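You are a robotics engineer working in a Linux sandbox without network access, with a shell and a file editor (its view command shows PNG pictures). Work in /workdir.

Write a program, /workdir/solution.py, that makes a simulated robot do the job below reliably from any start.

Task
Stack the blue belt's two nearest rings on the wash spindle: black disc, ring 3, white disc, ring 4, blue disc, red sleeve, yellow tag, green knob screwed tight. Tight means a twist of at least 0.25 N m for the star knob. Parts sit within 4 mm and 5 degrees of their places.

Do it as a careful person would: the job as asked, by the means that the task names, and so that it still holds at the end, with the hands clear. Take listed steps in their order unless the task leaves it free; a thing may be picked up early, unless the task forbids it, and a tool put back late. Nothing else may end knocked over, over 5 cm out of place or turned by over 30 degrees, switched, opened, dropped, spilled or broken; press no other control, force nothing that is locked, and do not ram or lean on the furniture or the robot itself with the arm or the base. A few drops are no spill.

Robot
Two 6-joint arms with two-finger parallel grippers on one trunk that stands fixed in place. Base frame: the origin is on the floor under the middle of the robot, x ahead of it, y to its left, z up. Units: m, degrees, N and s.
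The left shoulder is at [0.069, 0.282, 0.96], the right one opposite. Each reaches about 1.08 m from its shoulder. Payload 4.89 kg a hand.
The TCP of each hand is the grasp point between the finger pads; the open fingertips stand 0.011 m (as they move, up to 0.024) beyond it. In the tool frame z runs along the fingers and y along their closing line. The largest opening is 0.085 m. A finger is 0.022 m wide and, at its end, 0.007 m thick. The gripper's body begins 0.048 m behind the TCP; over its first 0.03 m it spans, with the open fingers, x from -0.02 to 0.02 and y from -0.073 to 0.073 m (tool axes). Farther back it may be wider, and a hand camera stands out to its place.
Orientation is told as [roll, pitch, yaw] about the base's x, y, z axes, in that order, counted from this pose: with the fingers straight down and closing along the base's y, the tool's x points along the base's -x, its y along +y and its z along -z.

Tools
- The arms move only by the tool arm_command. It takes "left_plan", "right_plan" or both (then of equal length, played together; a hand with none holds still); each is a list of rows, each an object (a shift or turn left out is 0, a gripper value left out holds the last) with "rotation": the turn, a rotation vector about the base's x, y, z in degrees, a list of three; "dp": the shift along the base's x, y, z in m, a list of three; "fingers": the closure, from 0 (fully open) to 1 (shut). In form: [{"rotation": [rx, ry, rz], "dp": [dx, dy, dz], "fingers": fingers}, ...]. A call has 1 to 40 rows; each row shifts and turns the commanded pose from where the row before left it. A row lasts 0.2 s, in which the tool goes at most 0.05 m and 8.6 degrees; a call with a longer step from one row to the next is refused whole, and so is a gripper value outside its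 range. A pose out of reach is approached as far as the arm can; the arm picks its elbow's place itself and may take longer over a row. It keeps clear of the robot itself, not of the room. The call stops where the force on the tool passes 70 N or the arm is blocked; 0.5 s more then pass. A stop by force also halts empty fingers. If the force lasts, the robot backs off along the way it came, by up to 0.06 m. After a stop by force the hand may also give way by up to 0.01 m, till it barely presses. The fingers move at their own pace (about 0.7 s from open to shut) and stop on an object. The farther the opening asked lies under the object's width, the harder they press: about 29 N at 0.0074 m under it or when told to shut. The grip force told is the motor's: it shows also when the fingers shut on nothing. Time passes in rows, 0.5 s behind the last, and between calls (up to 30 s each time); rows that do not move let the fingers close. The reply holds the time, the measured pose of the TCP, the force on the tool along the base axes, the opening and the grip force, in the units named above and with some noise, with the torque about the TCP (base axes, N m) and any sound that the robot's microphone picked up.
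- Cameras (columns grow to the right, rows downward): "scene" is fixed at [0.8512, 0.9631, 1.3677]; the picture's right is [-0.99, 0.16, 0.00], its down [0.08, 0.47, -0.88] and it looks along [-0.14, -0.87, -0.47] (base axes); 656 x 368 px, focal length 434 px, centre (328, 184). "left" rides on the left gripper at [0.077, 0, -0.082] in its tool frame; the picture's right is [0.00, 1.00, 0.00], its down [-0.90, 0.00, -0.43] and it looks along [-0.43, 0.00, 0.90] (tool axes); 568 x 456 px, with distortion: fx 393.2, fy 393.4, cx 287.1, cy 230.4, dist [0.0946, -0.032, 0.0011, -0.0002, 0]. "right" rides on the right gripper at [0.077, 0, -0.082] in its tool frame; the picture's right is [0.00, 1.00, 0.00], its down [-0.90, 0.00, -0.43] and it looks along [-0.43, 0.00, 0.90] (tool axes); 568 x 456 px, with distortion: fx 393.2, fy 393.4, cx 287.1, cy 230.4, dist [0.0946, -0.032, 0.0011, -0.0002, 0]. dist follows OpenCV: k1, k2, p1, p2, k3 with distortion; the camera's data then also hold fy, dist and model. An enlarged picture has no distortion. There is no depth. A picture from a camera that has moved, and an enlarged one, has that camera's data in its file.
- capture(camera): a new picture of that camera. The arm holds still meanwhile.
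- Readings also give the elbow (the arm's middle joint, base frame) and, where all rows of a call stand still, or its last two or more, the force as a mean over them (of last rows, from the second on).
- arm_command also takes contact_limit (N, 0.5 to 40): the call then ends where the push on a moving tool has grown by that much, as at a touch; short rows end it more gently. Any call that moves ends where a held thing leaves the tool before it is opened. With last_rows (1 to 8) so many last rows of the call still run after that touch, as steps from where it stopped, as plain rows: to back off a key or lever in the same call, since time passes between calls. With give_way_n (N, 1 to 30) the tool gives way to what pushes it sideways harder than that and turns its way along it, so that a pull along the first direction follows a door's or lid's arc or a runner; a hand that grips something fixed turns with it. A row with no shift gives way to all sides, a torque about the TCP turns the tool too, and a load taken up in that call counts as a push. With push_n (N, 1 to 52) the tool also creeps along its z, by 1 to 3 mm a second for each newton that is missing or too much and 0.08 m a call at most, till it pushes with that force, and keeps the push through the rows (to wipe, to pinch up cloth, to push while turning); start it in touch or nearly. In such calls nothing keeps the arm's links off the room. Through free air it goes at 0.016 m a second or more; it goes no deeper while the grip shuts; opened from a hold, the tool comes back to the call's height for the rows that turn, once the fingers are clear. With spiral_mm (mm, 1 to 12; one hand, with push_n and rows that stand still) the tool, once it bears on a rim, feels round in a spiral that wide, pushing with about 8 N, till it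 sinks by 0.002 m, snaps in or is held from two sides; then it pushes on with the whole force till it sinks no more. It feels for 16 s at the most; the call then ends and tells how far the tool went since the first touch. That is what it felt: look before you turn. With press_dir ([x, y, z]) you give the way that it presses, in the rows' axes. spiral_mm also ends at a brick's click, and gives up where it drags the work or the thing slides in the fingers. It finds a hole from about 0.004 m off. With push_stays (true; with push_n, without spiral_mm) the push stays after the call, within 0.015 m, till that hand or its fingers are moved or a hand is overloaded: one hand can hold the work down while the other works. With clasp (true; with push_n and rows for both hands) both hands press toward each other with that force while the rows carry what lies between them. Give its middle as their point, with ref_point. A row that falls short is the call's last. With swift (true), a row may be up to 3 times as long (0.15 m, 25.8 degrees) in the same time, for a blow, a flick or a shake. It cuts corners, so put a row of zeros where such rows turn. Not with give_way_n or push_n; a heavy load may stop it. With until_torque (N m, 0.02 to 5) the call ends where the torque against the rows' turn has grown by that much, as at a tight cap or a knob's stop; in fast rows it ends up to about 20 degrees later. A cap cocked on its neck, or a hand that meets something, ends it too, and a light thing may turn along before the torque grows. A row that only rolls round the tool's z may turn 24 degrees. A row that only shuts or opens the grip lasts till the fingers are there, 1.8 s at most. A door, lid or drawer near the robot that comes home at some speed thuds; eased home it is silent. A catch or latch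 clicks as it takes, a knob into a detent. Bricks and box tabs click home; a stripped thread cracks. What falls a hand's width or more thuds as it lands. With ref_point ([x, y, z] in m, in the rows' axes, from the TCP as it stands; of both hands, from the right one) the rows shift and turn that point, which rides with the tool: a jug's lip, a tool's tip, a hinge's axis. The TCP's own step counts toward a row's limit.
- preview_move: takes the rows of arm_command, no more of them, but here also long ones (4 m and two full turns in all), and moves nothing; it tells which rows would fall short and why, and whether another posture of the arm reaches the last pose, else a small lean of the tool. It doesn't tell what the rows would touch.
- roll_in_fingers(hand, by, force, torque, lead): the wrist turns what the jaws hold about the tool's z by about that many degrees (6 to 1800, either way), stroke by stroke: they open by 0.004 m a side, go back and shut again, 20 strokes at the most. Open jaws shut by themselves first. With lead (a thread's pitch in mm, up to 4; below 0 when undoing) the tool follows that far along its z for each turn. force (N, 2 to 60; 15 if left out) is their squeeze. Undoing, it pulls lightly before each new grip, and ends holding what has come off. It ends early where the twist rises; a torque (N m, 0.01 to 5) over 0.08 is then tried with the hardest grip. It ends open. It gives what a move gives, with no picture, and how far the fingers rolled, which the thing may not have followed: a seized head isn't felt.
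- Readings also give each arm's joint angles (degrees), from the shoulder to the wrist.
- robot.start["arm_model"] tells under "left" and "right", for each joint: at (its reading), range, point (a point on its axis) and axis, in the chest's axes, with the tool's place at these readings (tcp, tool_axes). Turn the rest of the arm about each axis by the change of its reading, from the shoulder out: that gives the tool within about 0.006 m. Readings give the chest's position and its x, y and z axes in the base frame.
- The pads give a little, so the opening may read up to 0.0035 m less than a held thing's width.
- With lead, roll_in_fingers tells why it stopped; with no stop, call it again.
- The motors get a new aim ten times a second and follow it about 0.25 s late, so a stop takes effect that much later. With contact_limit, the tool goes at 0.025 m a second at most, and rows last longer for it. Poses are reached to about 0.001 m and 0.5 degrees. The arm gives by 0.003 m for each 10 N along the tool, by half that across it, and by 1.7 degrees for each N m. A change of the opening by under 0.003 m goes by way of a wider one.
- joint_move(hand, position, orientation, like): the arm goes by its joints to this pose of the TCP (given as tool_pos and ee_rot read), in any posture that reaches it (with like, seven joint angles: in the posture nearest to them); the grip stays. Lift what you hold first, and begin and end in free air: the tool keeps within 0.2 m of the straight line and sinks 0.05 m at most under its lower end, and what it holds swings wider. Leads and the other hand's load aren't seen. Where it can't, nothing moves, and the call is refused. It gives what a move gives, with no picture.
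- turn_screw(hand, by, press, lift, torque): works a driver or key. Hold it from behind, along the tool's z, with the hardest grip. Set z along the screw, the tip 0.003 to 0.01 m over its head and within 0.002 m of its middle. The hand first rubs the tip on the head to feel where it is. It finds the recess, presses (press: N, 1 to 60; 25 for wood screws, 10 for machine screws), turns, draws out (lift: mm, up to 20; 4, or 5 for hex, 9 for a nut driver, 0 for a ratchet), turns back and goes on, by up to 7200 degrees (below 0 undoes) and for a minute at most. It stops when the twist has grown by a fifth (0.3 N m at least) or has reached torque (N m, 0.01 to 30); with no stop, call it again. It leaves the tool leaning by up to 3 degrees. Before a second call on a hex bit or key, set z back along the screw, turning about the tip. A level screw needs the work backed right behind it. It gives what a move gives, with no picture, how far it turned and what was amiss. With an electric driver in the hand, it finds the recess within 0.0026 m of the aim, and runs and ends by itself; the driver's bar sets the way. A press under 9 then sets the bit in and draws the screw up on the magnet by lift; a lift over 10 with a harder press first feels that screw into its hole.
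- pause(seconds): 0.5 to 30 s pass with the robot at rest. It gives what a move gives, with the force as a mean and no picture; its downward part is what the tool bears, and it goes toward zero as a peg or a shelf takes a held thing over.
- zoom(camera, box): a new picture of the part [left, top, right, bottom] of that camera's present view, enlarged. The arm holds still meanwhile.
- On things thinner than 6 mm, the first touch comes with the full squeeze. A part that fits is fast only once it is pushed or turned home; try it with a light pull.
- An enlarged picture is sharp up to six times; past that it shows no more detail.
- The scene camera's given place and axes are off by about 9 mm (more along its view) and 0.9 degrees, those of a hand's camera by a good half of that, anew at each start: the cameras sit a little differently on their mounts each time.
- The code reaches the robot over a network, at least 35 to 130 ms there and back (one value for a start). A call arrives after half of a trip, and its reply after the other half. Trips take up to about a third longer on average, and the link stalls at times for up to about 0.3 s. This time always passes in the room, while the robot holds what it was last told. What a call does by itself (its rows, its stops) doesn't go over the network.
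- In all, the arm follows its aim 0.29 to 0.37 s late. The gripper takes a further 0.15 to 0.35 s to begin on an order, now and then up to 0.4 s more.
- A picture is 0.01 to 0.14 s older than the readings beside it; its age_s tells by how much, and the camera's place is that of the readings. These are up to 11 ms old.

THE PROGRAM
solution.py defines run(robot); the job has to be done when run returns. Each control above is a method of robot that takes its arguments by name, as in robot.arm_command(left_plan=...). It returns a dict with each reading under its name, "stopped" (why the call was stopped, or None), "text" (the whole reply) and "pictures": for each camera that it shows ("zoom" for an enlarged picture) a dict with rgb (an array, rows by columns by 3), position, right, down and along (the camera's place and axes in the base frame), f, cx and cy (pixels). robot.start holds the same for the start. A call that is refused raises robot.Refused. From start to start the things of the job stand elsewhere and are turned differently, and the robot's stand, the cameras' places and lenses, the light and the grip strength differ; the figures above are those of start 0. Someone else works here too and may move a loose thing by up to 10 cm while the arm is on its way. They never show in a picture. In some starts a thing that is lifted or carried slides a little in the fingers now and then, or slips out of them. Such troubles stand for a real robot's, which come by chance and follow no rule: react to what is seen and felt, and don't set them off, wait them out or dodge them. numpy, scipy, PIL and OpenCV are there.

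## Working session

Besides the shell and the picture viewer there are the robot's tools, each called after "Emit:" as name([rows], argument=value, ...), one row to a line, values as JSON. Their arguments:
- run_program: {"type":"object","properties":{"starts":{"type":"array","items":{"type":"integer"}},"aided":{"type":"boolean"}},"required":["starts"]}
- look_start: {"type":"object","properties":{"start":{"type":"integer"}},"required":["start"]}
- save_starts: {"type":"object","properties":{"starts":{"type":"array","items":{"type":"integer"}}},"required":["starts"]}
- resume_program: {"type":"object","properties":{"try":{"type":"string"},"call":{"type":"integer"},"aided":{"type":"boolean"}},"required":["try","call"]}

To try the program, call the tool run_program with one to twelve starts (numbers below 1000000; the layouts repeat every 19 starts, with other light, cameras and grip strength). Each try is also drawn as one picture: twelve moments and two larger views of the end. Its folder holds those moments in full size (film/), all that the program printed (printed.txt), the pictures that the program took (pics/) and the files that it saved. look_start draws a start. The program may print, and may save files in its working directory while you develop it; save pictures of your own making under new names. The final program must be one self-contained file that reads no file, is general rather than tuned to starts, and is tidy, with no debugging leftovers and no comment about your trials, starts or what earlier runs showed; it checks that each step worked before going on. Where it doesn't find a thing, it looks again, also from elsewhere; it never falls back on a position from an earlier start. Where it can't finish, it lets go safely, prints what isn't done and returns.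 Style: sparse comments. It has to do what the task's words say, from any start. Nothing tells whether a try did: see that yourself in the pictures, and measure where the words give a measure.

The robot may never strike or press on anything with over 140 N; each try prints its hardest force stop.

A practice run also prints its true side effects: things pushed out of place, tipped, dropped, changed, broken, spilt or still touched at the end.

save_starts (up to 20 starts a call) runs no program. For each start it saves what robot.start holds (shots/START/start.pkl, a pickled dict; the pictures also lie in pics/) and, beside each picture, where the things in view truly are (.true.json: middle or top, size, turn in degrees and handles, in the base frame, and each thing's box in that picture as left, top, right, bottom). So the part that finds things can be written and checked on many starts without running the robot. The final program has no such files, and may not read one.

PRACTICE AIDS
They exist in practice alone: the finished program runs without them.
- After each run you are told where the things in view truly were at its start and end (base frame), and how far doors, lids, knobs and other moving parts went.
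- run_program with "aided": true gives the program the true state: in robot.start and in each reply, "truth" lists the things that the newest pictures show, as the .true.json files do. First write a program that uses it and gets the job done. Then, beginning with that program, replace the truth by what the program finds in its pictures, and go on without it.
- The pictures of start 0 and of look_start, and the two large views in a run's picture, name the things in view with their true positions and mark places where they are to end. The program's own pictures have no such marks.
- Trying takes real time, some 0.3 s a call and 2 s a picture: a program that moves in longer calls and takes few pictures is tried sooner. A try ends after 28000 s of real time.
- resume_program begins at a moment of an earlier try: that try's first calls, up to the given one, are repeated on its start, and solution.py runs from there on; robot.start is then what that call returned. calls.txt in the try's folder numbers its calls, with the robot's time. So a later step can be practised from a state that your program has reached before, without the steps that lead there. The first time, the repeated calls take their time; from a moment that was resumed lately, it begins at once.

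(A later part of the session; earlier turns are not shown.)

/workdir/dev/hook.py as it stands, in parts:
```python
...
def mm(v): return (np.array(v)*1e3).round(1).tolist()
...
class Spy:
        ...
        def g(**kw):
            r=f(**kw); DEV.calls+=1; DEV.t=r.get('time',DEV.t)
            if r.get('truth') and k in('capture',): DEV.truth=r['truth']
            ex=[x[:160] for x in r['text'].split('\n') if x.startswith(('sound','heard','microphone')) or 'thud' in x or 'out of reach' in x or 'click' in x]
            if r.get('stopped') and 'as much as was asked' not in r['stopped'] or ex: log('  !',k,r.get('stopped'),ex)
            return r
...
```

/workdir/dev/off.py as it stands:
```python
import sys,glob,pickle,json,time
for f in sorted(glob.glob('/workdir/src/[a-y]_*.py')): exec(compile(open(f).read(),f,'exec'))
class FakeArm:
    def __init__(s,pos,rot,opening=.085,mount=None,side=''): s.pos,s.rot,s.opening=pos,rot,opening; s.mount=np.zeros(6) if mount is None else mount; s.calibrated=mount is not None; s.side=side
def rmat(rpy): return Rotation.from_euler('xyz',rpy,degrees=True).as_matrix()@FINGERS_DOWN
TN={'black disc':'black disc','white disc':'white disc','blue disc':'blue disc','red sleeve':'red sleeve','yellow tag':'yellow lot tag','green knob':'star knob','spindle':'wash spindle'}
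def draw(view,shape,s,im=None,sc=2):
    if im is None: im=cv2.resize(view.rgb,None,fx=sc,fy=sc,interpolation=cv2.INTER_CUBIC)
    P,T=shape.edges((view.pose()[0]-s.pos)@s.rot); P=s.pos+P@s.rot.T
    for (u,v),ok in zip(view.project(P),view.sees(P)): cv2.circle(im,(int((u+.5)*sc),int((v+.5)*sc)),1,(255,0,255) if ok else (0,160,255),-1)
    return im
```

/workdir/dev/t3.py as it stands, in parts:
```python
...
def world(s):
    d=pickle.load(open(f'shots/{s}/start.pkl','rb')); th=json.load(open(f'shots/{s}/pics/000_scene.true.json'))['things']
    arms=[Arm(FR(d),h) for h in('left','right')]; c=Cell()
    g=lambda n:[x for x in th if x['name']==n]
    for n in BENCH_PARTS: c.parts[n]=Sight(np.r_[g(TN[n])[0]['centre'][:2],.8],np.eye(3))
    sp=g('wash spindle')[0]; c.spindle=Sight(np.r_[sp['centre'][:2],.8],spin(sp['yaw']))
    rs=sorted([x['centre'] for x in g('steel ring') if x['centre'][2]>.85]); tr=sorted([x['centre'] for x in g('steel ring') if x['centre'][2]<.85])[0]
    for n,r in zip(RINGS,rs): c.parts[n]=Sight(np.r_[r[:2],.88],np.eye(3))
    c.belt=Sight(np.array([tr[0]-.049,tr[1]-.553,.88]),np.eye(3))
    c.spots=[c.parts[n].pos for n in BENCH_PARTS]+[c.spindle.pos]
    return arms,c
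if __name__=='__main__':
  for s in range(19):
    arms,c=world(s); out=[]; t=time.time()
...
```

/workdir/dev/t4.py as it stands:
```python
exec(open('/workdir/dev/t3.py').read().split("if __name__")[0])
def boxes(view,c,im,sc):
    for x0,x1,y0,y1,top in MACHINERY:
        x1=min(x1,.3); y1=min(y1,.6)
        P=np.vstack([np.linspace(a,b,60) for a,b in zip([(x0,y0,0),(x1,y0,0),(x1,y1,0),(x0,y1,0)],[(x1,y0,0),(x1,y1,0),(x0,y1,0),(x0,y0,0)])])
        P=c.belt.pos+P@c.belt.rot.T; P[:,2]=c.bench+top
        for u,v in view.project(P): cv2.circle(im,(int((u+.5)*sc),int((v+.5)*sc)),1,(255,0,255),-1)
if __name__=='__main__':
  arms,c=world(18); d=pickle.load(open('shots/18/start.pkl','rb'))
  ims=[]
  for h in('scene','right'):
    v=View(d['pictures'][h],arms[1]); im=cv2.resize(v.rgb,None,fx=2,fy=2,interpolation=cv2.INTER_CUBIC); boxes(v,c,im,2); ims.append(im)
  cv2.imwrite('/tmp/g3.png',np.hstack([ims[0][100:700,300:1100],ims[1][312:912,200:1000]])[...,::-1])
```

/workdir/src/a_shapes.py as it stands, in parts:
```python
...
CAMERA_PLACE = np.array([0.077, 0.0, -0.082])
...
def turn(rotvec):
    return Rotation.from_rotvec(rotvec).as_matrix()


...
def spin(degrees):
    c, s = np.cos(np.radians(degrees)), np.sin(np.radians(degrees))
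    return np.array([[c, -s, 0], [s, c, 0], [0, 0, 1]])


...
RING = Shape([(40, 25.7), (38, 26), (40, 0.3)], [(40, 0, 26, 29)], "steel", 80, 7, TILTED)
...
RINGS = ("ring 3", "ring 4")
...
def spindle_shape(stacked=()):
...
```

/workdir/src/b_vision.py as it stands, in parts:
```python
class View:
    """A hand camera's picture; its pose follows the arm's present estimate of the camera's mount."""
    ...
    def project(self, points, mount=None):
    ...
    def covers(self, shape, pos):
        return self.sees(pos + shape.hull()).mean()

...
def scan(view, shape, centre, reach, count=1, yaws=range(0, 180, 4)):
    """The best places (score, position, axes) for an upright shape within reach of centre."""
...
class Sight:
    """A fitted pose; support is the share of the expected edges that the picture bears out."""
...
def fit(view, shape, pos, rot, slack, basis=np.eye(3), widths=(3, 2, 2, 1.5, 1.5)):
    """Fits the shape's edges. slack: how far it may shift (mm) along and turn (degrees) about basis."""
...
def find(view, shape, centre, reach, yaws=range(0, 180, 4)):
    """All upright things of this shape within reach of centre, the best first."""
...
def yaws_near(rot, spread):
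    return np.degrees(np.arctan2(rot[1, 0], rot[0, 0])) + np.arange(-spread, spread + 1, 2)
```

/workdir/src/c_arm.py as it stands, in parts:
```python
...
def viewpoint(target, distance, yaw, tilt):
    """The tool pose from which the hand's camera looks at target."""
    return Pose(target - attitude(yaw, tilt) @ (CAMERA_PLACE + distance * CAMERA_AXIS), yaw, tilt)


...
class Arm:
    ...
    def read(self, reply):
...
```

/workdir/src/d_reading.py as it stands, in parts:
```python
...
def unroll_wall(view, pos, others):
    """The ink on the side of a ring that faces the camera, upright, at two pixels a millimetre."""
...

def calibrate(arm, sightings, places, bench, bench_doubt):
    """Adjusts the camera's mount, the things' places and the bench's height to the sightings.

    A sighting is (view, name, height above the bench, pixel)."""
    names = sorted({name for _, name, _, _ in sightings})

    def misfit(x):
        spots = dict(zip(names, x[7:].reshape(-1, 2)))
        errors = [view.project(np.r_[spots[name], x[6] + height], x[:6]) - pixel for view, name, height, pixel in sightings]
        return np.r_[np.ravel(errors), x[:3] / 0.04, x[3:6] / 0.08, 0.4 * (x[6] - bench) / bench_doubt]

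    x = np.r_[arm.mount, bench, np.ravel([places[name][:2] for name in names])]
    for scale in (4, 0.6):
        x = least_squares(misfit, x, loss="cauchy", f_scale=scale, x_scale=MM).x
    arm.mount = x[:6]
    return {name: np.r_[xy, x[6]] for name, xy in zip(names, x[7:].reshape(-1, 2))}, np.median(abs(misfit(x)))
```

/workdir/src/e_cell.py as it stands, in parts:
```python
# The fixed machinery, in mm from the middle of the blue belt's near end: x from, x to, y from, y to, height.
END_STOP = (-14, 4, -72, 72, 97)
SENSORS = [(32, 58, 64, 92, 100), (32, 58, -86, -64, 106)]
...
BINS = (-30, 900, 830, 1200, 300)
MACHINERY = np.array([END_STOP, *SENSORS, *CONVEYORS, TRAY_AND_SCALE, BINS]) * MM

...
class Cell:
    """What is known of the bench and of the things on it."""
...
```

```bash
cd /workdir; cat >> dev/off.py <<'E'
def load(run):
    V,extra=pickle.load(open(glob.glob(f'/workdir/runs/{run}*/data.pkl')[0],'rb')); return V,extra
def mkview(d,mount=None):
    pic=dict(d['pic']); pic['rgb']=cv2.imdecode(d['jpg'],1)
    a=FakeArm(d['pos'],d['rot'],d['opening'],d['mount'] if mount is None else mount,d['side']); a.calibrated=d['cal'] or mount is not None
    return View(pic,a)
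def tpos(d,name):
    x=[x for x in d['truth'] if x['name']==TN.get(name,name)]
    return (np.array(x[0]['centre']),x[0]['yaw']) if x else None
def montage(ims,cols,fn,size=(426,342)):
    ims=[cv2.resize(i,size,interpolation=cv2.INTER_AREA) for i in ims]
    while len(ims)%cols: ims.append(ims[0]*0)
    cv2.imwrite(fn,np.vstack([np.hstack(ims[i:i+cols]) for i in range(0,len(ims),cols)])[...,::-1])
E
python3 - <<'E'
exec(open('/workdir/dev/off.py').read())
V,e=load('010_start13')
for d in V[:16]: print(d['call'],d['side'],d['pos'].round(2),tpos(d,'spindle'))
V,e=load('010_start18'); ims=[]
m=V[-1]['mount']
for d in V:
    if 28<d['call']<=39:
        v=mkview(d); sh=spindle_shape(); P=np.array([.803,-.171,.8]); print(d['call'],v.covers(sh,P),[(round(float(s),2),p.round(3)) for s,p,r in scan(v,sh,P,.03,1,yaws_near(spin(142),4))],[s.support for s in find(v,sh,P,.03,yaws_near(spin(142),4))])
        ims.append(draw(v,sh,Sight(P,spin(142)),sc=1))
montage(ims,3,'/tmp/g4.png')
E
head -30 runs/010_start13/calls.txt | cut -c1-150
```

```text
5 right [ 0.74 -0.27  1.18] (array([ 0.534, -0.158,  0.874]), 56.0)
7 right [ 0.74 -0.1   1.18] (array([ 0.534, -0.158,  0.874]), 56.0)
9 right [ 0.74 -0.44  1.18] (array([ 0.534, -0.158,  0.874]), 56.0)
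11 right [ 0.61 -0.27  1.19] (array([ 0.534, -0.158,  0.874]), 56.0)
14 left [0.57 0.42 1.16] (array([ 0.534, -0.158,  0.874]), 56.0)
16 left [0.57 0.16 1.16] (array([ 0.534, -0.158,  0.874]), 56.0)
19 right [ 0.57 -0.1   1.16] (array([ 0.534, -0.158,  0.874]), 56.0)
22 left [0.39 0.21 0.99] (array([ 0.534, -0.158,  0.874]), 56.0)
24 left [0.46 0.3  1.04] (array([ 0.534, -0.158,  0.874]), 56.0)
26 left [0.49 0.28 1.09] (array([ 0.534, -0.158,  0.874]), 56.0)
28 left [0.46 0.25 1.04] (array([ 0.534, -0.158,  0.874]), 56.0)
30 left [0.4  0.35 0.99] (array([ 0.534, -0.158,  0.874]), 56.0)
33 right [ 0.45 -0.15  0.99] (array([ 0.471, -0.199,  0.874]), 58.0)
35 right [ 0.47 -0.04  1.03] (array([ 0.471, -0.199,  0.874]), 58.0)
37 right [ 0.51 -0.04  1.09] (array([ 0.471, -0.199,  0.874]), 58.0)
39 right [ 0.49 -0.08  1.03] (array([ 0.471, -0.199,  0.874]), 58.0)
31 0.0 [(0.05, array([ 0.794, -0.151,  0.8  ]))] []
33 0.0 [(0.2, array([ 0.787, -0.159,  0.8  ]))] []
35 0.0 [(0.12, array([ 0.792, -0.161,  0.8  ]))] []
37 0.0 [(0.13, array([ 0.804, -0.17 ,  0.8  ]))] []
39 0.0 [(0.26, array([ 0.806, -0.168,  0.8  ]))] []
1 1.5 s arm_command
2 2.4 s arm_command
3 6.0 s arm_command
4 8.3 s arm_command
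5 8.4 s capture
6 10.5 s arm_command
7 10.6 s capture
8 13.5 s arm_command
9 13.6 s capture
10 15.9 s arm_command
11 16.0 s capture
12 19.3 s arm_command
13 22.1 s arm_command
14 22.2 s capture
15 27.8 s arm_command
16 27.9 s capture
17 34.7 s arm_command
18 38.8 s arm_command
19 38.8 s capture
20 46.0 s arm_command
21 50.7 s arm_command
22 50.8 s capture
23 53.7 s arm_command
24 53.8 s capture
25 56.9 s arm_command
26 56.9 s capture
27 60.0 s arm_command
28 60.1 s capture
29 63.0 s arm_command
30 63.1 s capture
```

View /tmp/g4.png

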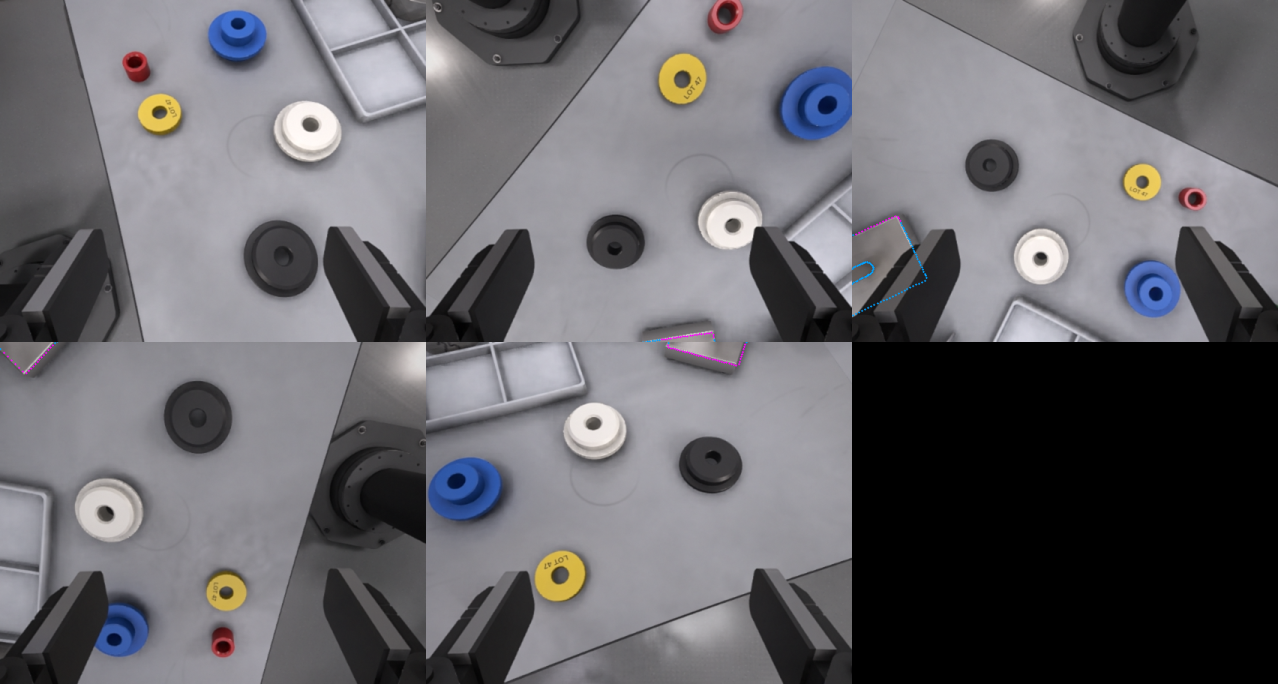

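```bash
cd /workdir; cat > dev/t5.py <<'E'
exec(open('/workdir/dev/t4.py').read().split("if __name__")[0])
V,e=load('010_start18'); c=Cell(); c.belt=Sight(e['belt'],e['brot']); c.bench=e['bench']
N=[mkview(d) for d in V if d['tag']=='nook']
if __name__=='__main__':
  ims=[]
  for k in (0,2,3,1):
    v=N[k]; im=cv2.resize(v.rgb,None,fx=1.5,fy=1.5,interpolation=cv2.INTER_CUBIC); boxes(v,c,im,1.5); ims.append(im)
  montage(ims,2,'/tmp/g5.png',(852,684))
E
python3 dev/t5.py
```

```text
Traceback (most recent call last):
  File "/workdir/dev/t5.py", line 1, in <module>
    exec(open('/workdir/dev/t4.py').read().split("if __name__")[0])
    ~~~~^^^^^^^^^^^^^^^^^^^^^^^^^^^^^^^^^^^^^^^^^^^^^^^^^^^^^^^^^^^
  File "<string>", line 1
    exec(open('/workdir/dev/t3.py').read().split("
                                                 ^
SyntaxError: unterminated string literal (detected at line 1)
```

View /tmp/g5.png

```text
The path /tmp/g5.png does not exist. Please provide a valid path.
```

```bash
cd /workdir; sed -n '2,/^    return arms,c/p' dev/t3.py >> dev/off.py; sed -n '2,7p' dev/t4.py >> dev/off.py; sed -i '2,/^    return arms,c/d' dev/t3.py; rm dev/t4.py; sed -i "1s/.*/exec(open('\/workdir\/dev\/off.py').read())/" dev/t5.py; python3 dev/t5.py && echo ok
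```

```text
ok
```

View /tmp/g5.png

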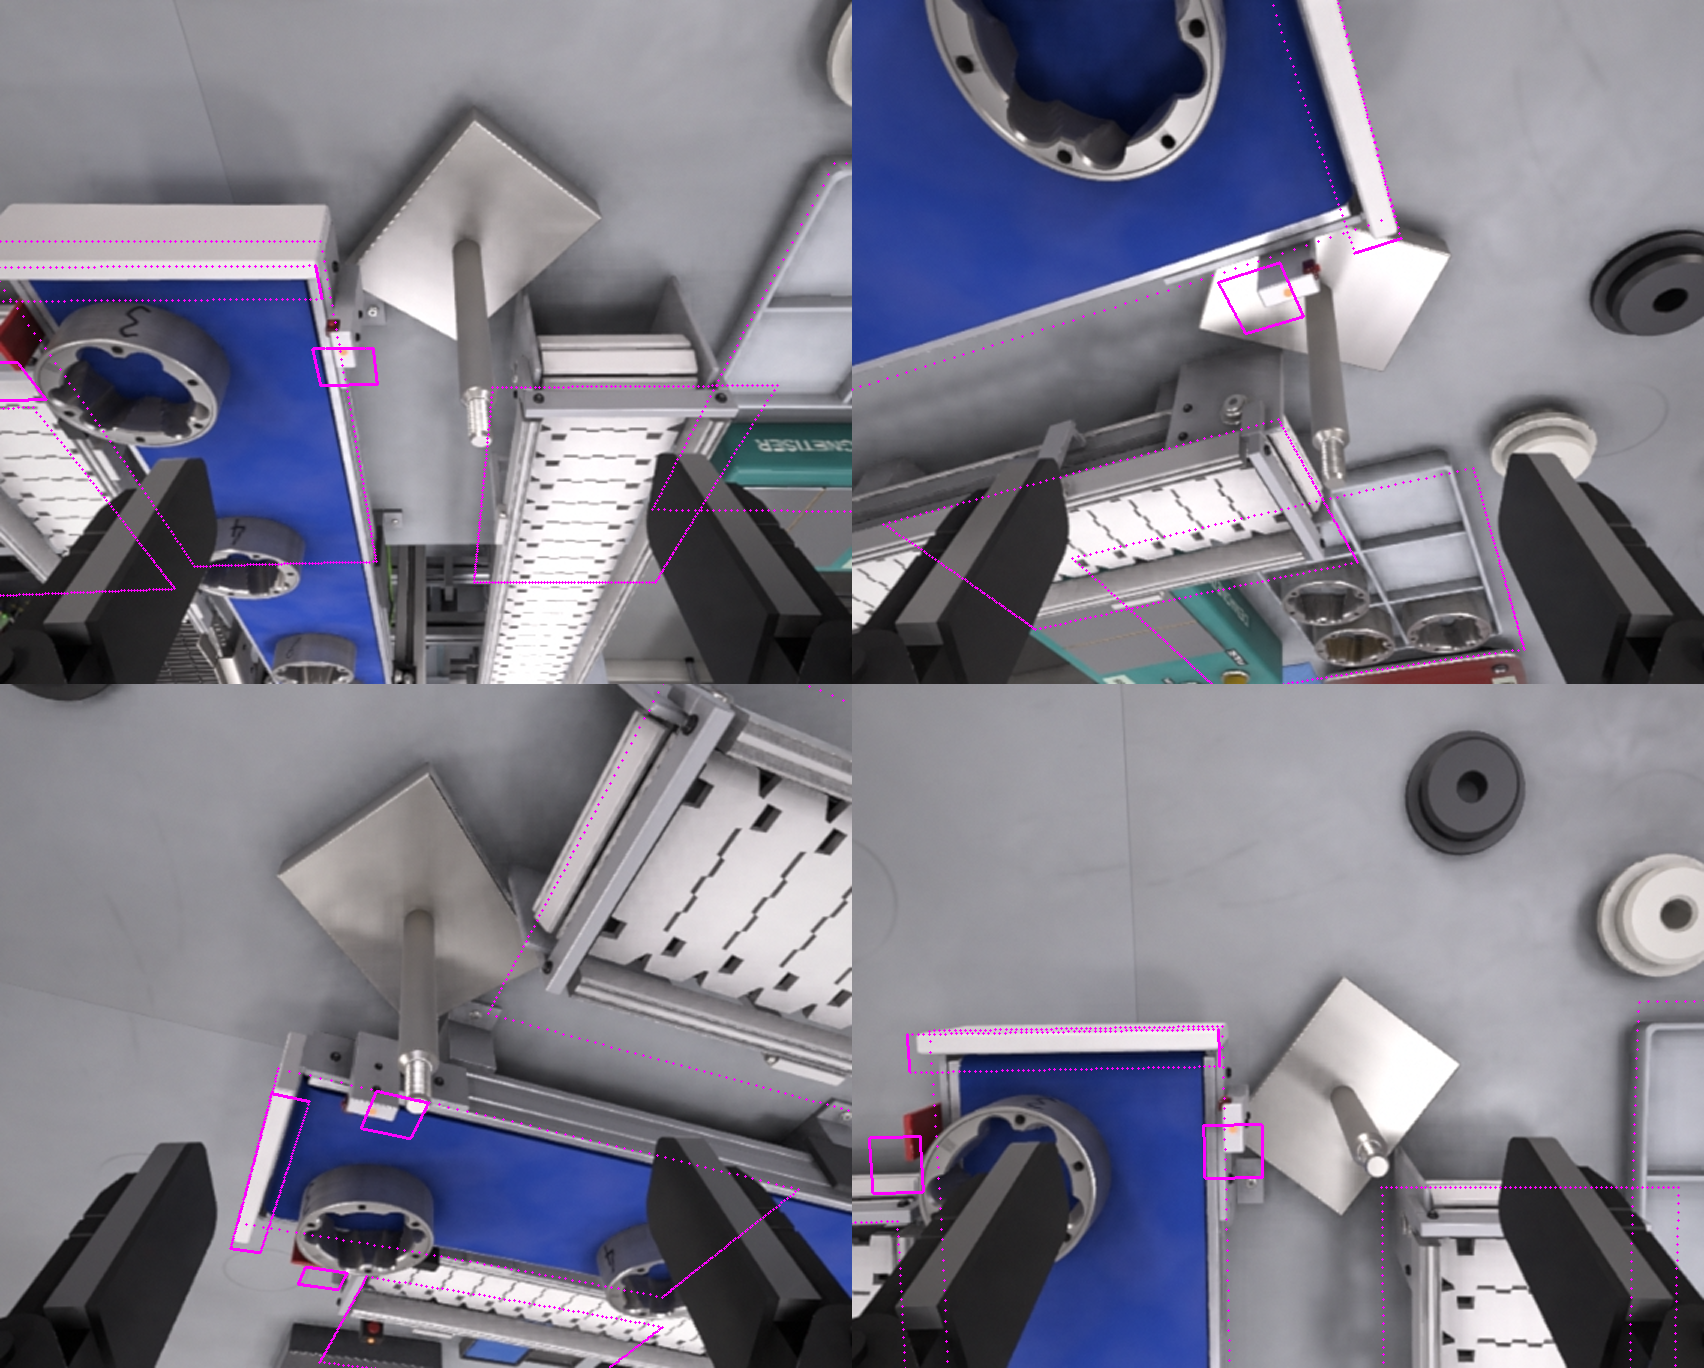

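```bash
cd /workdir; cat > dev/t6.py <<'E'
exec(open('/workdir/dev/t5.py').read().split("if __name"+"__")[0])
def tri(obs,order):
    o=[(N[order[(x>852)+2*(y>684)]],(np.array([x%852,y%684])+.5)/1.5-.5) for x,y in obs]
    r=least_squares(lambda p:np.ravel([v.project(p)-u for v,u in o]),c.belt.pos,x_scale=1e-3); q=(r.x-c.belt.pos)*1e3; q[2]+=80
    return q.round(1),abs(r.fun).max().round(1)
if len(sys.argv)<2:
  for n,o in dict(dot=[(344,351),(1290,293),(374,1111),(1233,1129)],screw=[(539,398),(1267,452),(547,966),(1432,1226)],screw2=[(721,397),(690,722)],stop=[(324,262),(1397,235),(274,1093),(1224,1031)],bar=[(523,418),(562,995),(1420,1238)],plate=[(531,293),(512,868),(1400,1153)],plate2=[(520,365),(1290,420),(531,932),(1418,1195)],sens=[(357,366),(1261,307),(393,1122),(1243,1150)],sens2=[(352,333),(1320,288),(349,1112),(1241,1104)]).items(): print(n,tri(o,(0,2,3,1)))
  ims=[]
  for k in (4,6,7,5):
    v=N[k]; im=cv2.resize(v.rgb,None,fx=1.5,fy=1.5,interpolation=cv2.INTER_CUBIC); ims.append(im)
  montage(ims,2,'/tmp/g6.png',(852,684))
E
python3 dev/t6.py
```

```text
dot (array([ 33.8,  78.6, 100.4]), np.float64(1.4))
screw (array([ 82.7, 176.5,  91.4]), np.float64(5.6))
screw2 (array([ 81.6, 271.3,  90.5]), np.float64(0.4))
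stop (array([-13. ,  73.4,  94.4]), np.float64(3.5))
bar (array([ 90.8, 168.5,  96.6]), np.float64(0.5))
plate (array([ 74.7, 179.3,  11.2]), np.float64(3.1))
plate2 (array([ 75.6, 175.2,  70.6]), np.float64(9.1))
sens (array([ 44.6,  81.3, 102.4]), np.float64(4.8))
sens2 (array([ 21.4,  81.3, 102.4]), np.float64(5.0))
```

View /tmp/g6.png

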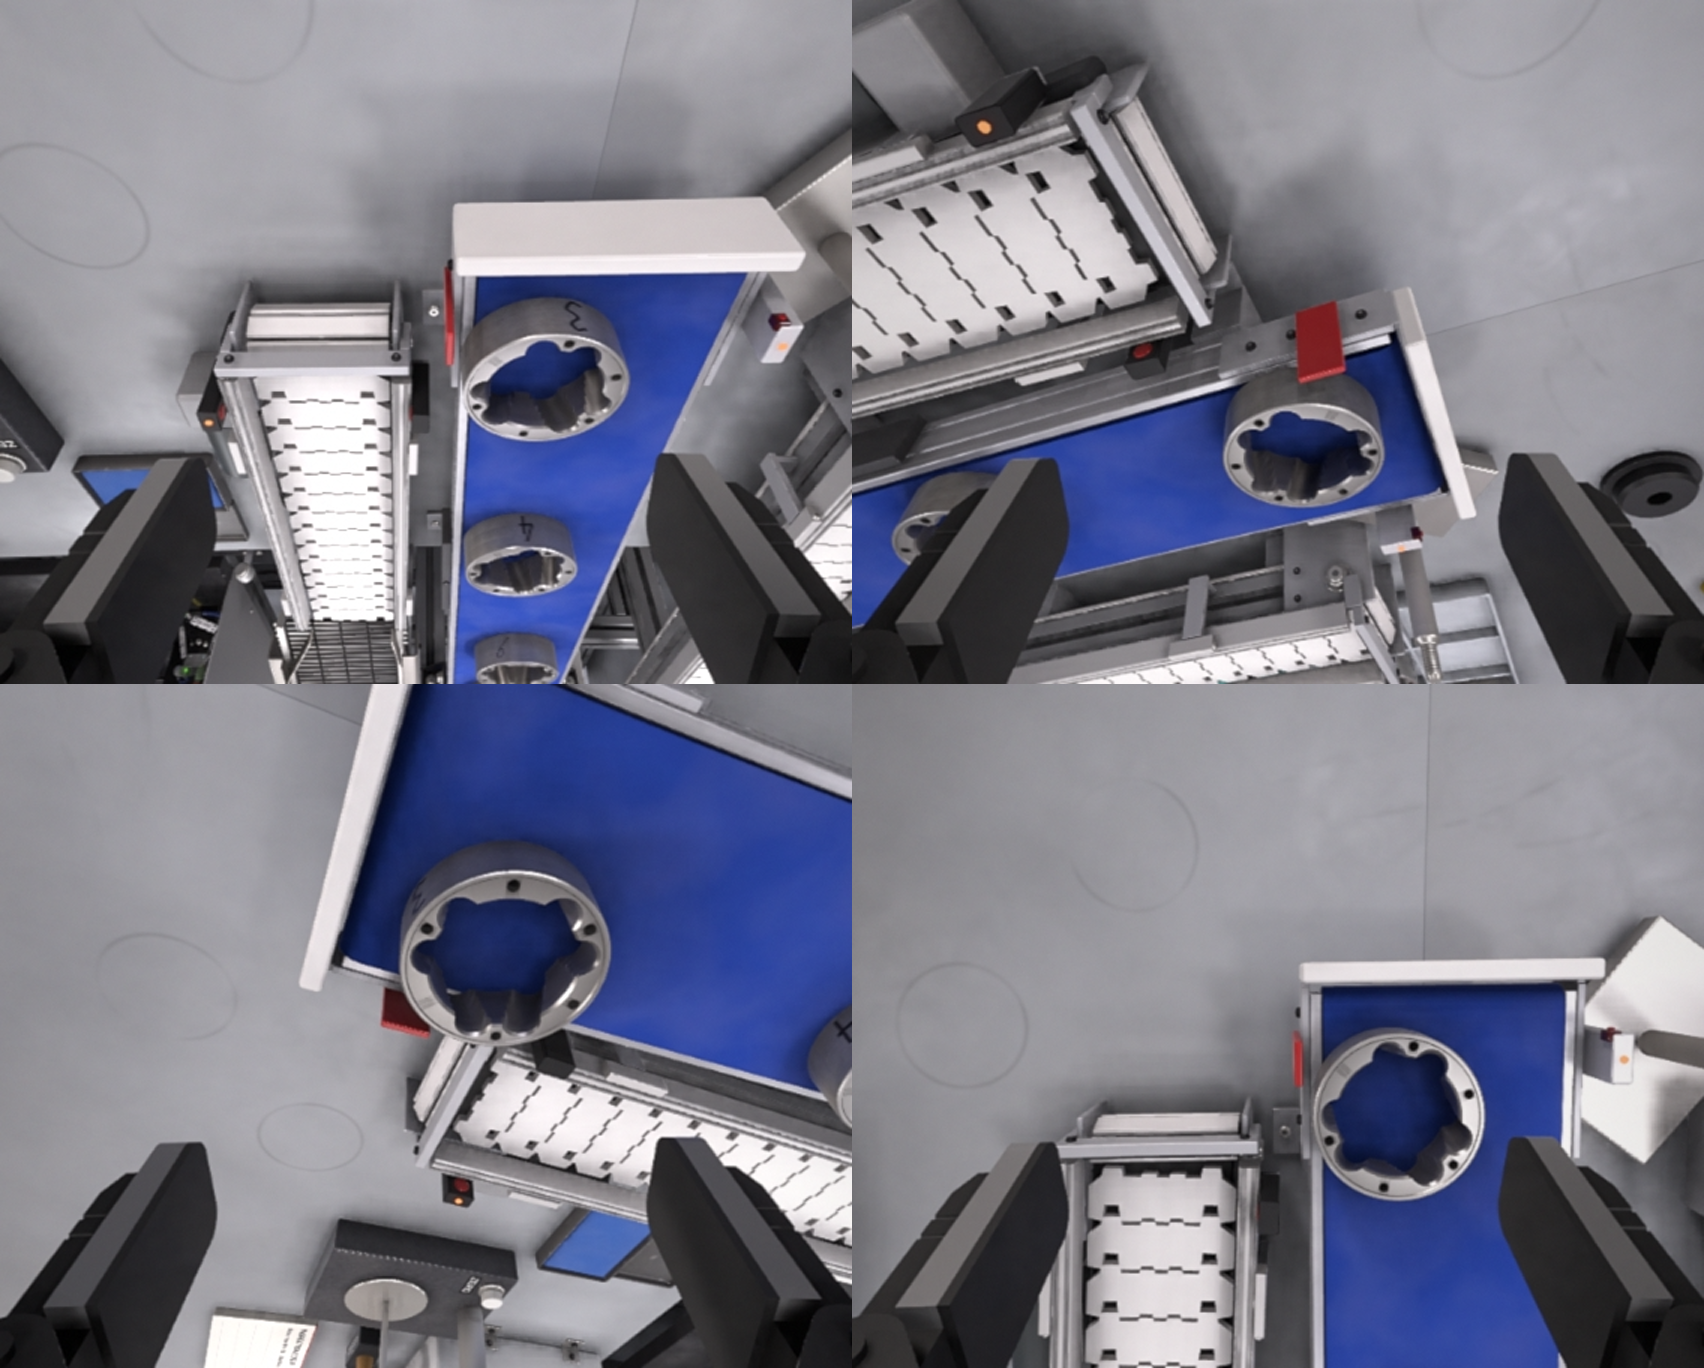

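```bash
cd /workdir; cat > dev/t7.py <<'E'
import sys; sys.argv.append('x')
exec(open('/workdir/dev/t6.py').read())
for n,o in dict(flag1=[(451,332),(1345,371),(382,1026),(1297,1040)],flag2=[(450,363),(1301,381),(427,1035),(1298,1085)],block=[(1146,370),(558,1066),(1270,1218),(420,405)],screw=[(397,357),(1209,303),(1250,1141)],dot=[(209,423),(984,127),(458,1201)],stop=[(456,268),(1406,343),(303,985),(1301,965)]).items(): print(n,tri(o,(4,6,7,5)))
ims=[]
for run in('010_start18','010_start13'):
    V,e=load(run)
    for d in V:
        if d['tag'].startswith('digit r'):
            n=d['tag'][6:]; o=[e['parts'][m] for m in RINGS if m!=n]; ims.append(cv2.cvtColor((255-unroll_wall(mkview(d),e['parts'][n],o)*500).clip(0,255).astype(np.uint8),cv2.COLOR_GRAY2RGB))
print(ims[0].shape)
montage(ims,2,'/tmp/g7.png',(603,141))
E
python3 dev/t7.py
```

```text
flag1 (array([ 23.8, -71.7, 100.7]), np.float64(1.5))
flag2 (array([ 44.8, -71.6,  99.7]), np.float64(0.7))
block (array([120. , -87. ,  74.6]), np.float64(9.0))
screw (array([ 82.8, -99.2,  58.3]), np.float64(1.9))
dot (array([ 113.6, -210.5,   80. ]), np.float64(0.3))
stop (array([ -8.9, -69.4,  92.2]), np.float64(6.1))
(47, 201, 3)
```

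View /tmp/g7.png

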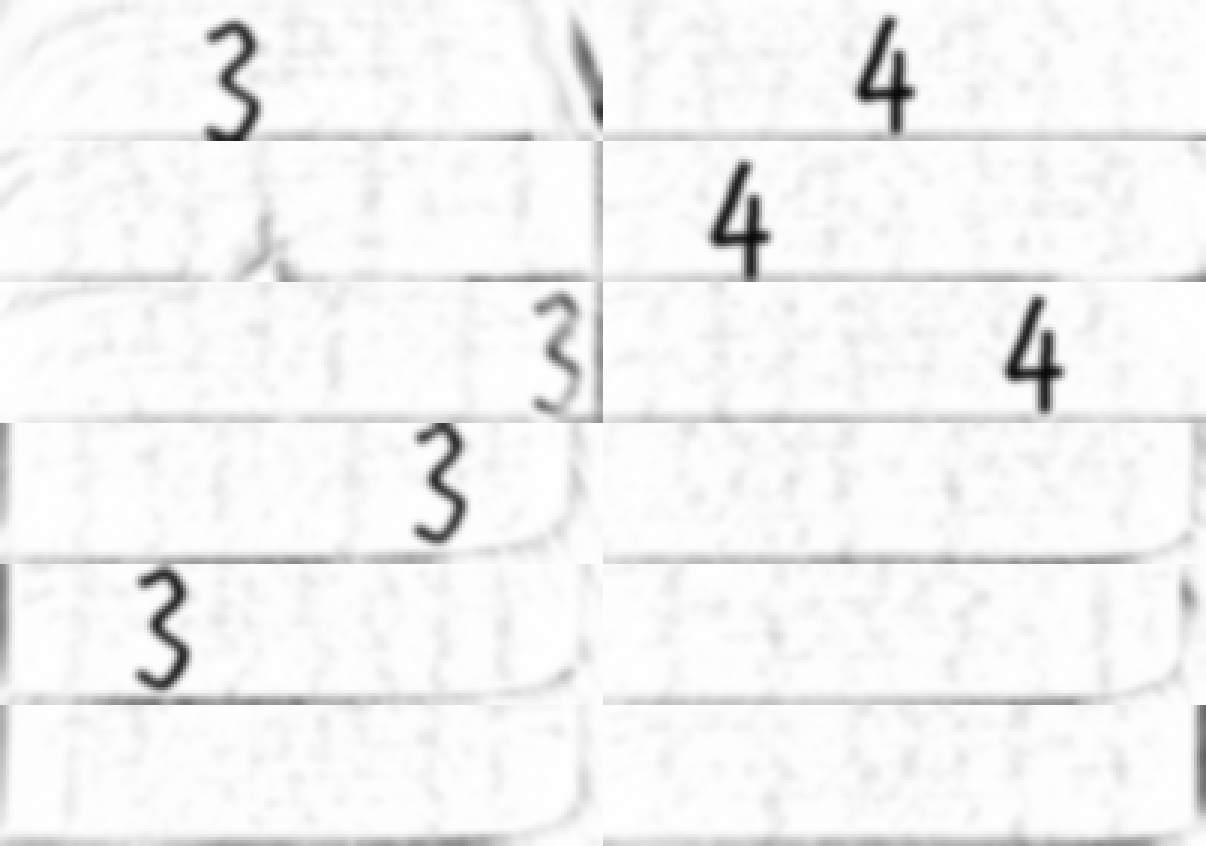

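```bash
cd /workdir; python3 - <<'E'
s=open('src/e_cell.py').read()
a=s.index("END_STOP ="); b=s.index("MACHINERY =")
s=s[:a]+'''END_STOP = (-14, -2, -72, 73, 96)
SENSORS = [(20, 46, 72, 85, 103), (22, 46, -75, -69, 102)]
CONVEYORS = [(-14, 900, -74, 76, 80), (68, 900, 166, 282, 98), (68, 900, -220, -80, 83)]
TRAY_AND_SCALE = (-18, 900, 312, 850, 36)
BINS = (-30, 900, 830, 1200, 300)
'''+s[b:]
open('src/e_cell.py','w').write(s)
s=open('src/d_reading.py').read()
s=s.replace('''def calibrate(''','''def digit_score(ink, digit):
    """How well the strokes of the digit, in any likely size and slant, match the ink."""
    ink, best = cv2.copyMakeBorder(ink, 8, 8, 0, 0, cv2.BORDER_CONSTANT), 0.0
    for height, width, slope in product((30, 34, 38, 42), (0.85, 1, 1.2), (-0.15, 0, 0.15)):
        template = np.zeros((height + 10, 36), np.uint8)
        for x, y in (np.array(stroke).T for stroke in STROKES[digit]):
            line = np.c_[18 + height * (width * x + slope * (y - 0.5)), 5 + height * y]
            cv2.polylines(template, [np.int32(line * 8)], False, 255, 2, cv2.LINE_AA, 3)
        template = cv2.GaussianBlur(np.float32(template), (0, 0), 1.5)
        best = max(best, cv2.matchTemplate(ink, template, cv2.TM_CCOEFF_NORMED).max())
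    return best


def calibrate(''')
s='''STROKES = {
    "ring 3": [[(-0.2, 0.1), (0.02, 0), (0.17, 0.17), (0.1, 0.3), (-0.07, 0.46), (0.1, 0.6), (0.21, 0.72),
                (0.13, 0.91), (0, 1), (-0.2, 0.91)]],
    "ring 4": [[(0.04, 0), (-0.23, 0.65), (0.23, 0.64)], [(0.11, 0.29), (0.09, 1)]],
}


'''+s
open('src/d_reading.py','w').write(s)
s=open('dev/off.py').read().replace("tr[0]-.049,tr[1]-.553","tr[0]-.043,tr[1]-.553"); open('dev/off.py','w').write(s)
E
cat > dev/t7.py <<'E'
exec(open('/workdir/dev/off.py').read())
for run in('010_start18','010_start13'):
    V,e=load(run)
    for d in V:
        if d['tag'].startswith('digit r'):
            n=d['tag'][6:]; o=[e['parts'][m] for m in RINGS if m!=n]; v=mkview(d); g=fit(v,RING,e['parts'][n],np.eye(3),(3,3,.3,0,0,0),widths=(10,6,4,3,2)); ink=unroll_wall(v,g.pos,o); print(n,mm(g.pos-e['parts'][n]),round(g.support,2),[round(float(digit_score(ink,k)),2) for k in RINGS])
E
echo "def mm(v): return (np.array(v)*1e3).round(1).tolist()" >> dev/off.py
python3 dev/t7.py; sed -i 's/range(19)/(2,3,7,10,17,18)/' dev/t3.py; python3 dev/t3.py
```

```text
ring 3 [-0.1, 0.4, -0.1] 0.99 [0.95, 0.58]
ring 4 [0.2, 0.4, 0.2] 0.89 [0.65, 0.96]
ring 3 [-0.3, 0.3, -0.0] 0.95 [0.68, 0.68]
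ring 4 [-0.3, 0.4, 0.1] 0.94 [0.65, 0.97]
ring 3 [0.4, 0.2, -0.2] 0.99 [0.62, 0.66]
ring 4 [0.4, 0.1, 0.3] 0.93 [0.64, 0.97]
ring 3 [1.1, 0.3, -0.2] 0.67 [0.96, 0.68]
ring 4 [-0.1, -0.0, -0.1] 0.56 [0.5, 0.53]
ring 3 [0.5, 1.1, -0.2] 0.63 [0.96, 0.63]
ring 4 [0.1, 0.7, -0.1] 0.51 [0.67, 0.65]
ring 3 [0.5, -0.8, -0.2] 0.6 [0.59, 0.6]
ring 4 [0.2, -0.3, 0.1] 0.61 [0.6, 0.59]
2 R50 -78>-78 g23/19 | R45 148>140 g20/12 | L45 -116>-117 g14/25 | R45 105>107 g37/20 | L45 -104>-103 g21/32 | L45 -110>-110 g41/39 | L45 -142>-142 g46/48 | L0 150>153 g58/59 2.8
3 R50 -128>-127 g41/19 | R45 -151>-150 g21/12 | R45 -133>-132 g62/22 | R45 -148>-150 g33/20 | L45 154>154 g29/32 | L45 -145>-144 g20/30 | L45 152>154 g28/42 | green NONE 2.6
7 L50 -79>-79 g21/19 | R45 80>78 g20/12 | R50 152>147 g16/31 | R45 147>146 g29/20 | L45 -149>-149 g55/32 | L45 -42>-42 g50/39 | L45 -42>-42 g25/48 | L0 -117>-119 g73/59 3.6
10 R50 -145>-145 g20/19 | R45 53>53 g20/12 | R45 54>53 g31/25 | R45 -152>-150 g45/20 | R45 -145>-144 g22/32 | R45 -89>-89 g50/39 | R45 15>15 g46/48 | R0 153>152 g73/59 3.2
17 L50 -143>-144 g41/19 | R45 83>81 g24/12 | R45 49>51 g20/25 | R45 152>102 g10/20 | L45 -106>-104 g60/32 | R45 -154>-92 g19/39 | L45 -140>-142 g46/48 | green NONE 2.5
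18 R45 -151>-152 g50/3 | ring  NONE | R45 -151>-152 g34/3 | R40 120>105 g26/11 | R45 120>111 g21/21 | L45 -117>-117 g28/26 | R45 90>90 g46/44 | green NONE 2.8
```

```bash
cd /workdir; cat > dev/t8.py <<'E'
exec(open('/workdir/dev/off.py').read())
Rc=np.column_stack([[0,1,0],[-.903,0,-.43],[-.43,0,.903]])
def cov(views,marks,bench=.02):
    def f(x):
        out=[]
        for p in P:
            R=p.rot@Rc; c=p.pos+p.rot@CAMERA_PLACE+R@x[:3]; R=R@turn(x[3:6])
            for i,m in enumerate(marks):
                q=(np.r_[m+x[7+2*i:9+2*i],.82+x[6]]-c)@R; out.append(q[:2]/q[2]*393)
        return np.array(out)
    P=[viewpoint(np.array([0,0,.82])+spin(y)@[b,s,0],d,y,t) for y,t,d,b,s in views]
    n=7+2*len(marks); u=f(np.zeros(n)); ok=(abs(u[:,0])<240)&(abs(u[:,1])<190)&((u[:,1]<10)|(abs(u[:,0])<90))
    J=np.column_stack([((f(1e-6*e)-u)[ok]).ravel()/1e-6 for e in np.eye(n)])/.25
    H=J.T@J+np.diag(np.r_[[1/.006**2]*3,[1/.012**2]*3,1/bench**2,[1]*(n-7)]); C=np.linalg.inv(H)
    def at(q):
        A=np.zeros((3,n)); A[:,:3]=np.eye(3); A[:,3:6]=np.cross(np.eye(3),q).T; return (np.sqrt(np.diag(A@C@A.T))*1e3).round(2)
    return ok.sum(),'tcp',at(np.array([0,.035,.105])),'far',at(np.array([0,-.03,.28])),'bench',round(C[6,6]**.5*1e3,2),'minz',round(min(p.pos[2] for p in P),3)
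sets={'old':[(-135,45,.3,0,0),(-75,10,.32,0,0),(0,25,.38,0,0),(75,10,.32,0,0),(135,45,.3,0,0)],
'side':[(-135,45,.3,0,.08),(-75,10,.32,0,-.08),(0,25,.38,.05,0),(75,10,.32,0,.08),(135,45,.3,0,-.08)],
'pairs':[(-135,45,.3,.03,.1),(-135,45,.3,.03,-.1),(-70,0,.33,0,0),(0,25,.42,0,0),(70,0,.33,0,0),(135,45,.3,.03,.1),(135,45,.3,.03,-.1)],
'pairs2':[(-135,50,.3,.03,.09),(-120,45,.3,.03,-.09),(-70,-15,.36,0,0),(0,25,.45,.04,.12),(0,25,.3,.03,-.08),(70,-15,.36,0,0),(120,45,.3,.03,.09),(135,50,.3,.03,-.09)],
'near':[(-135,45,.2,.02,.06),(-135,45,.2,.02,-.06),(-70,0,.33,0,0),(0,25,.42,0,0),(70,0,.33,0,0),(135,45,.2,.02,.06),(135,45,.2,.02,-.06)],
}
for k,v in sets.items():
    for marks in ([(0,0)],[(0,-.06),(0,.06)],[(0,-.1),(0,.1),(.08,0),(-.1,.05)]): print(k,len(marks),*cov(v,np.array(marks,float)))
E
python3 dev/t8.py
```

```text
old 1 5 tcp [0.95 0.86 6.  ] far [0.4  0.19 6.  ] bench 0.38 minz 0.99
old 2 10 tcp [0.64 0.6  3.73] far [0.35 0.14 3.71] bench 0.27 minz 0.99
old 4 14 tcp [0.56 0.52 2.12] far [0.26 0.15 2.11] bench 0.26 minz 0.99
side 1 5 tcp [1.19 0.8  0.58] far [0.32 0.18 0.52] bench 0.37 minz 0.99
side 2 10 tcp [0.47 0.53 0.43] far [0.14 0.13 0.37] bench 0.27 minz 0.99
side 4 16 tcp [0.3  0.37 0.38] far [0.09 0.1  0.34] bench 0.22 minz 0.99
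pairs 1 7 tcp [0.82 0.66 0.47] far [0.23 0.17 0.43] bench 0.27 minz 0.99
pairs 2 12 tcp [0.38 0.41 0.39] far [0.12 0.12 0.38] bench 0.2 minz 0.99
pairs 4 22 tcp [0.25 0.28 0.28] far [0.08 0.09 0.27] bench 0.15 minz 0.99
pairs2 1 8 tcp [0.56 0.58 0.48] far [0.17 0.16 0.41] bench 0.23 minz 0.981
pairs2 2 14 tcp [0.31 0.35 0.37] far [0.1  0.1  0.33] bench 0.16 minz 0.981
pairs2 4 25 tcp [0.19 0.22 0.26] far [0.07 0.07 0.23] bench 0.11 minz 0.981
near 1 7 tcp [0.25 0.32 0.5 ] far [0.07 0.07 0.42] bench 0.38 minz 0.896
near 2 12 tcp [0.19 0.22 0.4 ] far [0.05 0.06 0.36] bench 0.25 minz 0.896
near 4 22 tcp [0.13 0.17 0.31] far [0.04 0.04 0.28] bench 0.18 minz 0.896
```

```bash
cd /workdir; sed -n '/^def run/,$p' runs/008_start1/solution.py; cut -c1-420 runs/008_start1/printed.txt | tail -32
```

```text
def run(robot):
    L,Rr=Arm(robot,'left'),Arm(robot,'right')
    th=robot.start['truth']; g=lambda n:[np.array(x['centre']) for x in th if x['name']==n]
    Rr.go([.35,-.62,1.2],0,0); a=L
    S=g('wash spindle')[0]; K=g('star knob')[0]
    def truth():
        r=robot.capture(camera='left'); print([(x['name'],x['centre'],x['yaw'],x['tilt']) for x in r['truth'] if x['name'] in('wash spindle','star knob')])
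    a.go([K[0],K[1],.9],0,0,fingers=.3); robot.zoom(camera='left',box=[200,180,380,324])
    a.go([K[0],K[1],.828],0,0,step=.02); a.fine(np.array([K[0],K[1],.828]),0,0); a.grip(1)
    a.go([K[0],K[1],1.0],0,0); a.go([S[0],S[1],1.0],-30,0); a.fine(np.array([S[0],S[1],.983]),-30,0); truth()
    a.go([S[0],S[1],.968],-30,0,step=.002,contact_limit=4); truth()
    for i in range(5):
        a.last=robot.roll_in_fingers(hand='left',by=1800 if i else 720,force=15,torque=.4,lead=1.5); 
        print(a.last['text'].split('chest axes')[1][50:]); a.show('roll'); truth()
        print([k for k in a.last if not k.startswith(('left_','right_'))])
        if 'tight' in a.last['text'] or 'torque' in a.last['text'].split('chest axes')[1]: break
    a.grip(1)
    a.send([{'rotation':[0,0,-2]}]*15,'twist',until_torque=.4); truth()
    a.grip(.2); a.go(a.p+[0,0,.05],-30,0); truth()
go [0.539 0.261 1.   ] 0.0 0.0 | t 11.9 [0.5389, 0.2605, 1.0007] [0.0, 0.0, 0.0] F [-0.3, 0.5, -0.5] T [-0.03, 0.03, 0.0] op 0.0389 22.4 
go [ 0.666 -0.019  1.   ] -30.0 0.0 | t 14.5 [0.6652, -0.0189, 0.9986] [-0.3, 0.3, -29.9] F [-1.4, 0.9, 0.6] T [0.02, 0.01, 0.01] op 0.0389 22.8 
go [ 0.666 -0.019  0.983] -30.0 0.0 | t 15.5 [0.6664, -0.0179, 0.9827] [0.1, -0.1, -29.9] F [-0.6, 0.3, -0.8] T [0.0, -0.01, -0.01] op 0.0389 22.5 
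go [ 0.666 -0.019  0.983] -30.0 0.0 | t 16.5 [0.6658, -0.0193, 0.9836] [0.1, -0.1, -29.9] F [0.0, 0.8, -1.2] T [-0.01, 0.01, 0.0] op 0.0389 22.7 
[('wash spindle', [0.666, -0.019, 0.874], 170.0, 0), ('star knob', [0.666, -0.019, 0.967], -107.0, 1)]
go [ 0.666 -0.019  0.968] -30.0 0.0 | t 19.2 [0.6659, -0.0197, 0.9703] [0.2, -0.1, -30.4] F [-0.2, -0.8, 0.1] T [0.13, 0.0, 0.02] op 0.0389 22.8 ["stopped in row 8 (left hand): the force on the tool changed by as much as was asked; the commanded pose now lies on the row's line, as far along as th"]
[('wash spindle', [0.666, -0.02, 0.874], 170.0, 0), ('star knob', [0.666, -0.02, 0.954], -107.0, 0)]
0]]
fingers rolled: 720.0
strokes: 6
roll t 74.8 [0.6658, -0.0197, 0.9687] [0.7, -0.5, -30.0] F [0.0, -0.1, -0.2] T [-0.02, -0.01, -0.03] op 0.0574 0.0 ['fingers rolled: 720.0', 'strokes: 6']
[('wash spindle', [0.666, -0.02, 0.874], 170.0, 0), ('star knob', [0.666, -0.02, 0.951], -106.0, 0)]
['stopped', 'text', 'time', 'chest position', 'chest axes', 'fingers rolled', 'strokes', 'truth', 'pictures']
0]]
fingers rolled: 870.0
strokes: 6
roll t 135.4 [0.6659, -0.0197, 0.9663] [-0.3, 0.3, -179.6] F [0.5, -0.7, -0.5] T [-0.02, 0.01, -0.02] op 0.0581 0.1 ['fingers rolled: 870.0', 'strokes: 6']
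[('wash spindle', [0.666, -0.02, 0.874], 170.0, 0), ('star knob', [0.666, -0.02, 0.947], 105.0, 0)]
['stopped', 'text', 'time', 'chest position', 'chest axes', 'fingers rolled', 'strokes', 'truth', 'pictures']
0]]
fingers rolled: 559.0
strokes: 6
stopped: the twist at the wrist rose to the torque asked for
roll t 197.2 [0.6656, -0.02, 0.9652] [0.8, -0.3, -35.3] F [0.0, 0.5, 0.2] T [0.0, 0.01, -0.02] op 0.0586 0.1 ['fingers rolled: 559.0', 'strokes: 6', 'stopped: the twist at the wrist rose to the torque asked for']
[('wash spindle', [0.666, -0.02, 0.874], 169.0, 0), ('star knob', [0.666, -0.02, 0.945], -109.0, 0)]
['stopped', 'text', 'time', 'chest position', 'chest axes', 'fingers rolled', 'strokes', 'truth', 'pictures']
grip 1.00 t 199.9 [0.6657, -0.02, 0.9654] [0.8, -0.3, -35.3] F [0.3, 0.4, 0.2] T [0.01, -0.02, 0.03] op 0.0391 22.9 
twist t 200.9 [0.6657, -0.02, 0.9653] [0.7, -0.3, -35.9] F [0.1, 0.7, -0.7] T [-0.04, 0.06, -0.09] op 0.0391 22.9 ['stopped in row 3 (left hand): the torque grew by the amount asked; the commanded pose is now the measured one']
[('wash spindle', [0.666, -0.02, 0.874], 169.0, 0), ('star knob', [0.666, -0.02, 0.945], -109.0, 0)]
grip 0.20 t 202.6 [0.6657, -0.02, 0.9654] [0.7, -0.3, -35.7] F [0.0, -0.5, -0.4] T [0.03, -0.02, -0.01] op 0.0677 0.1 
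go [ 0.6657 -0.02    1.0154] -30.0 0.0 | t 203.9 [0.6656, -0.0195, 1.015] [0.1, 0.1, -29.7] F [-1.0, 0.0, 0.5] T [0.0, 0.01, 0.01] op 0.0677 0.1 
[('wash spindle', [0.666, -0.02, 0.874], 169.0, 0), ('star knob', [0.666, -0.02, 0.945], -109.0, 0)]
```

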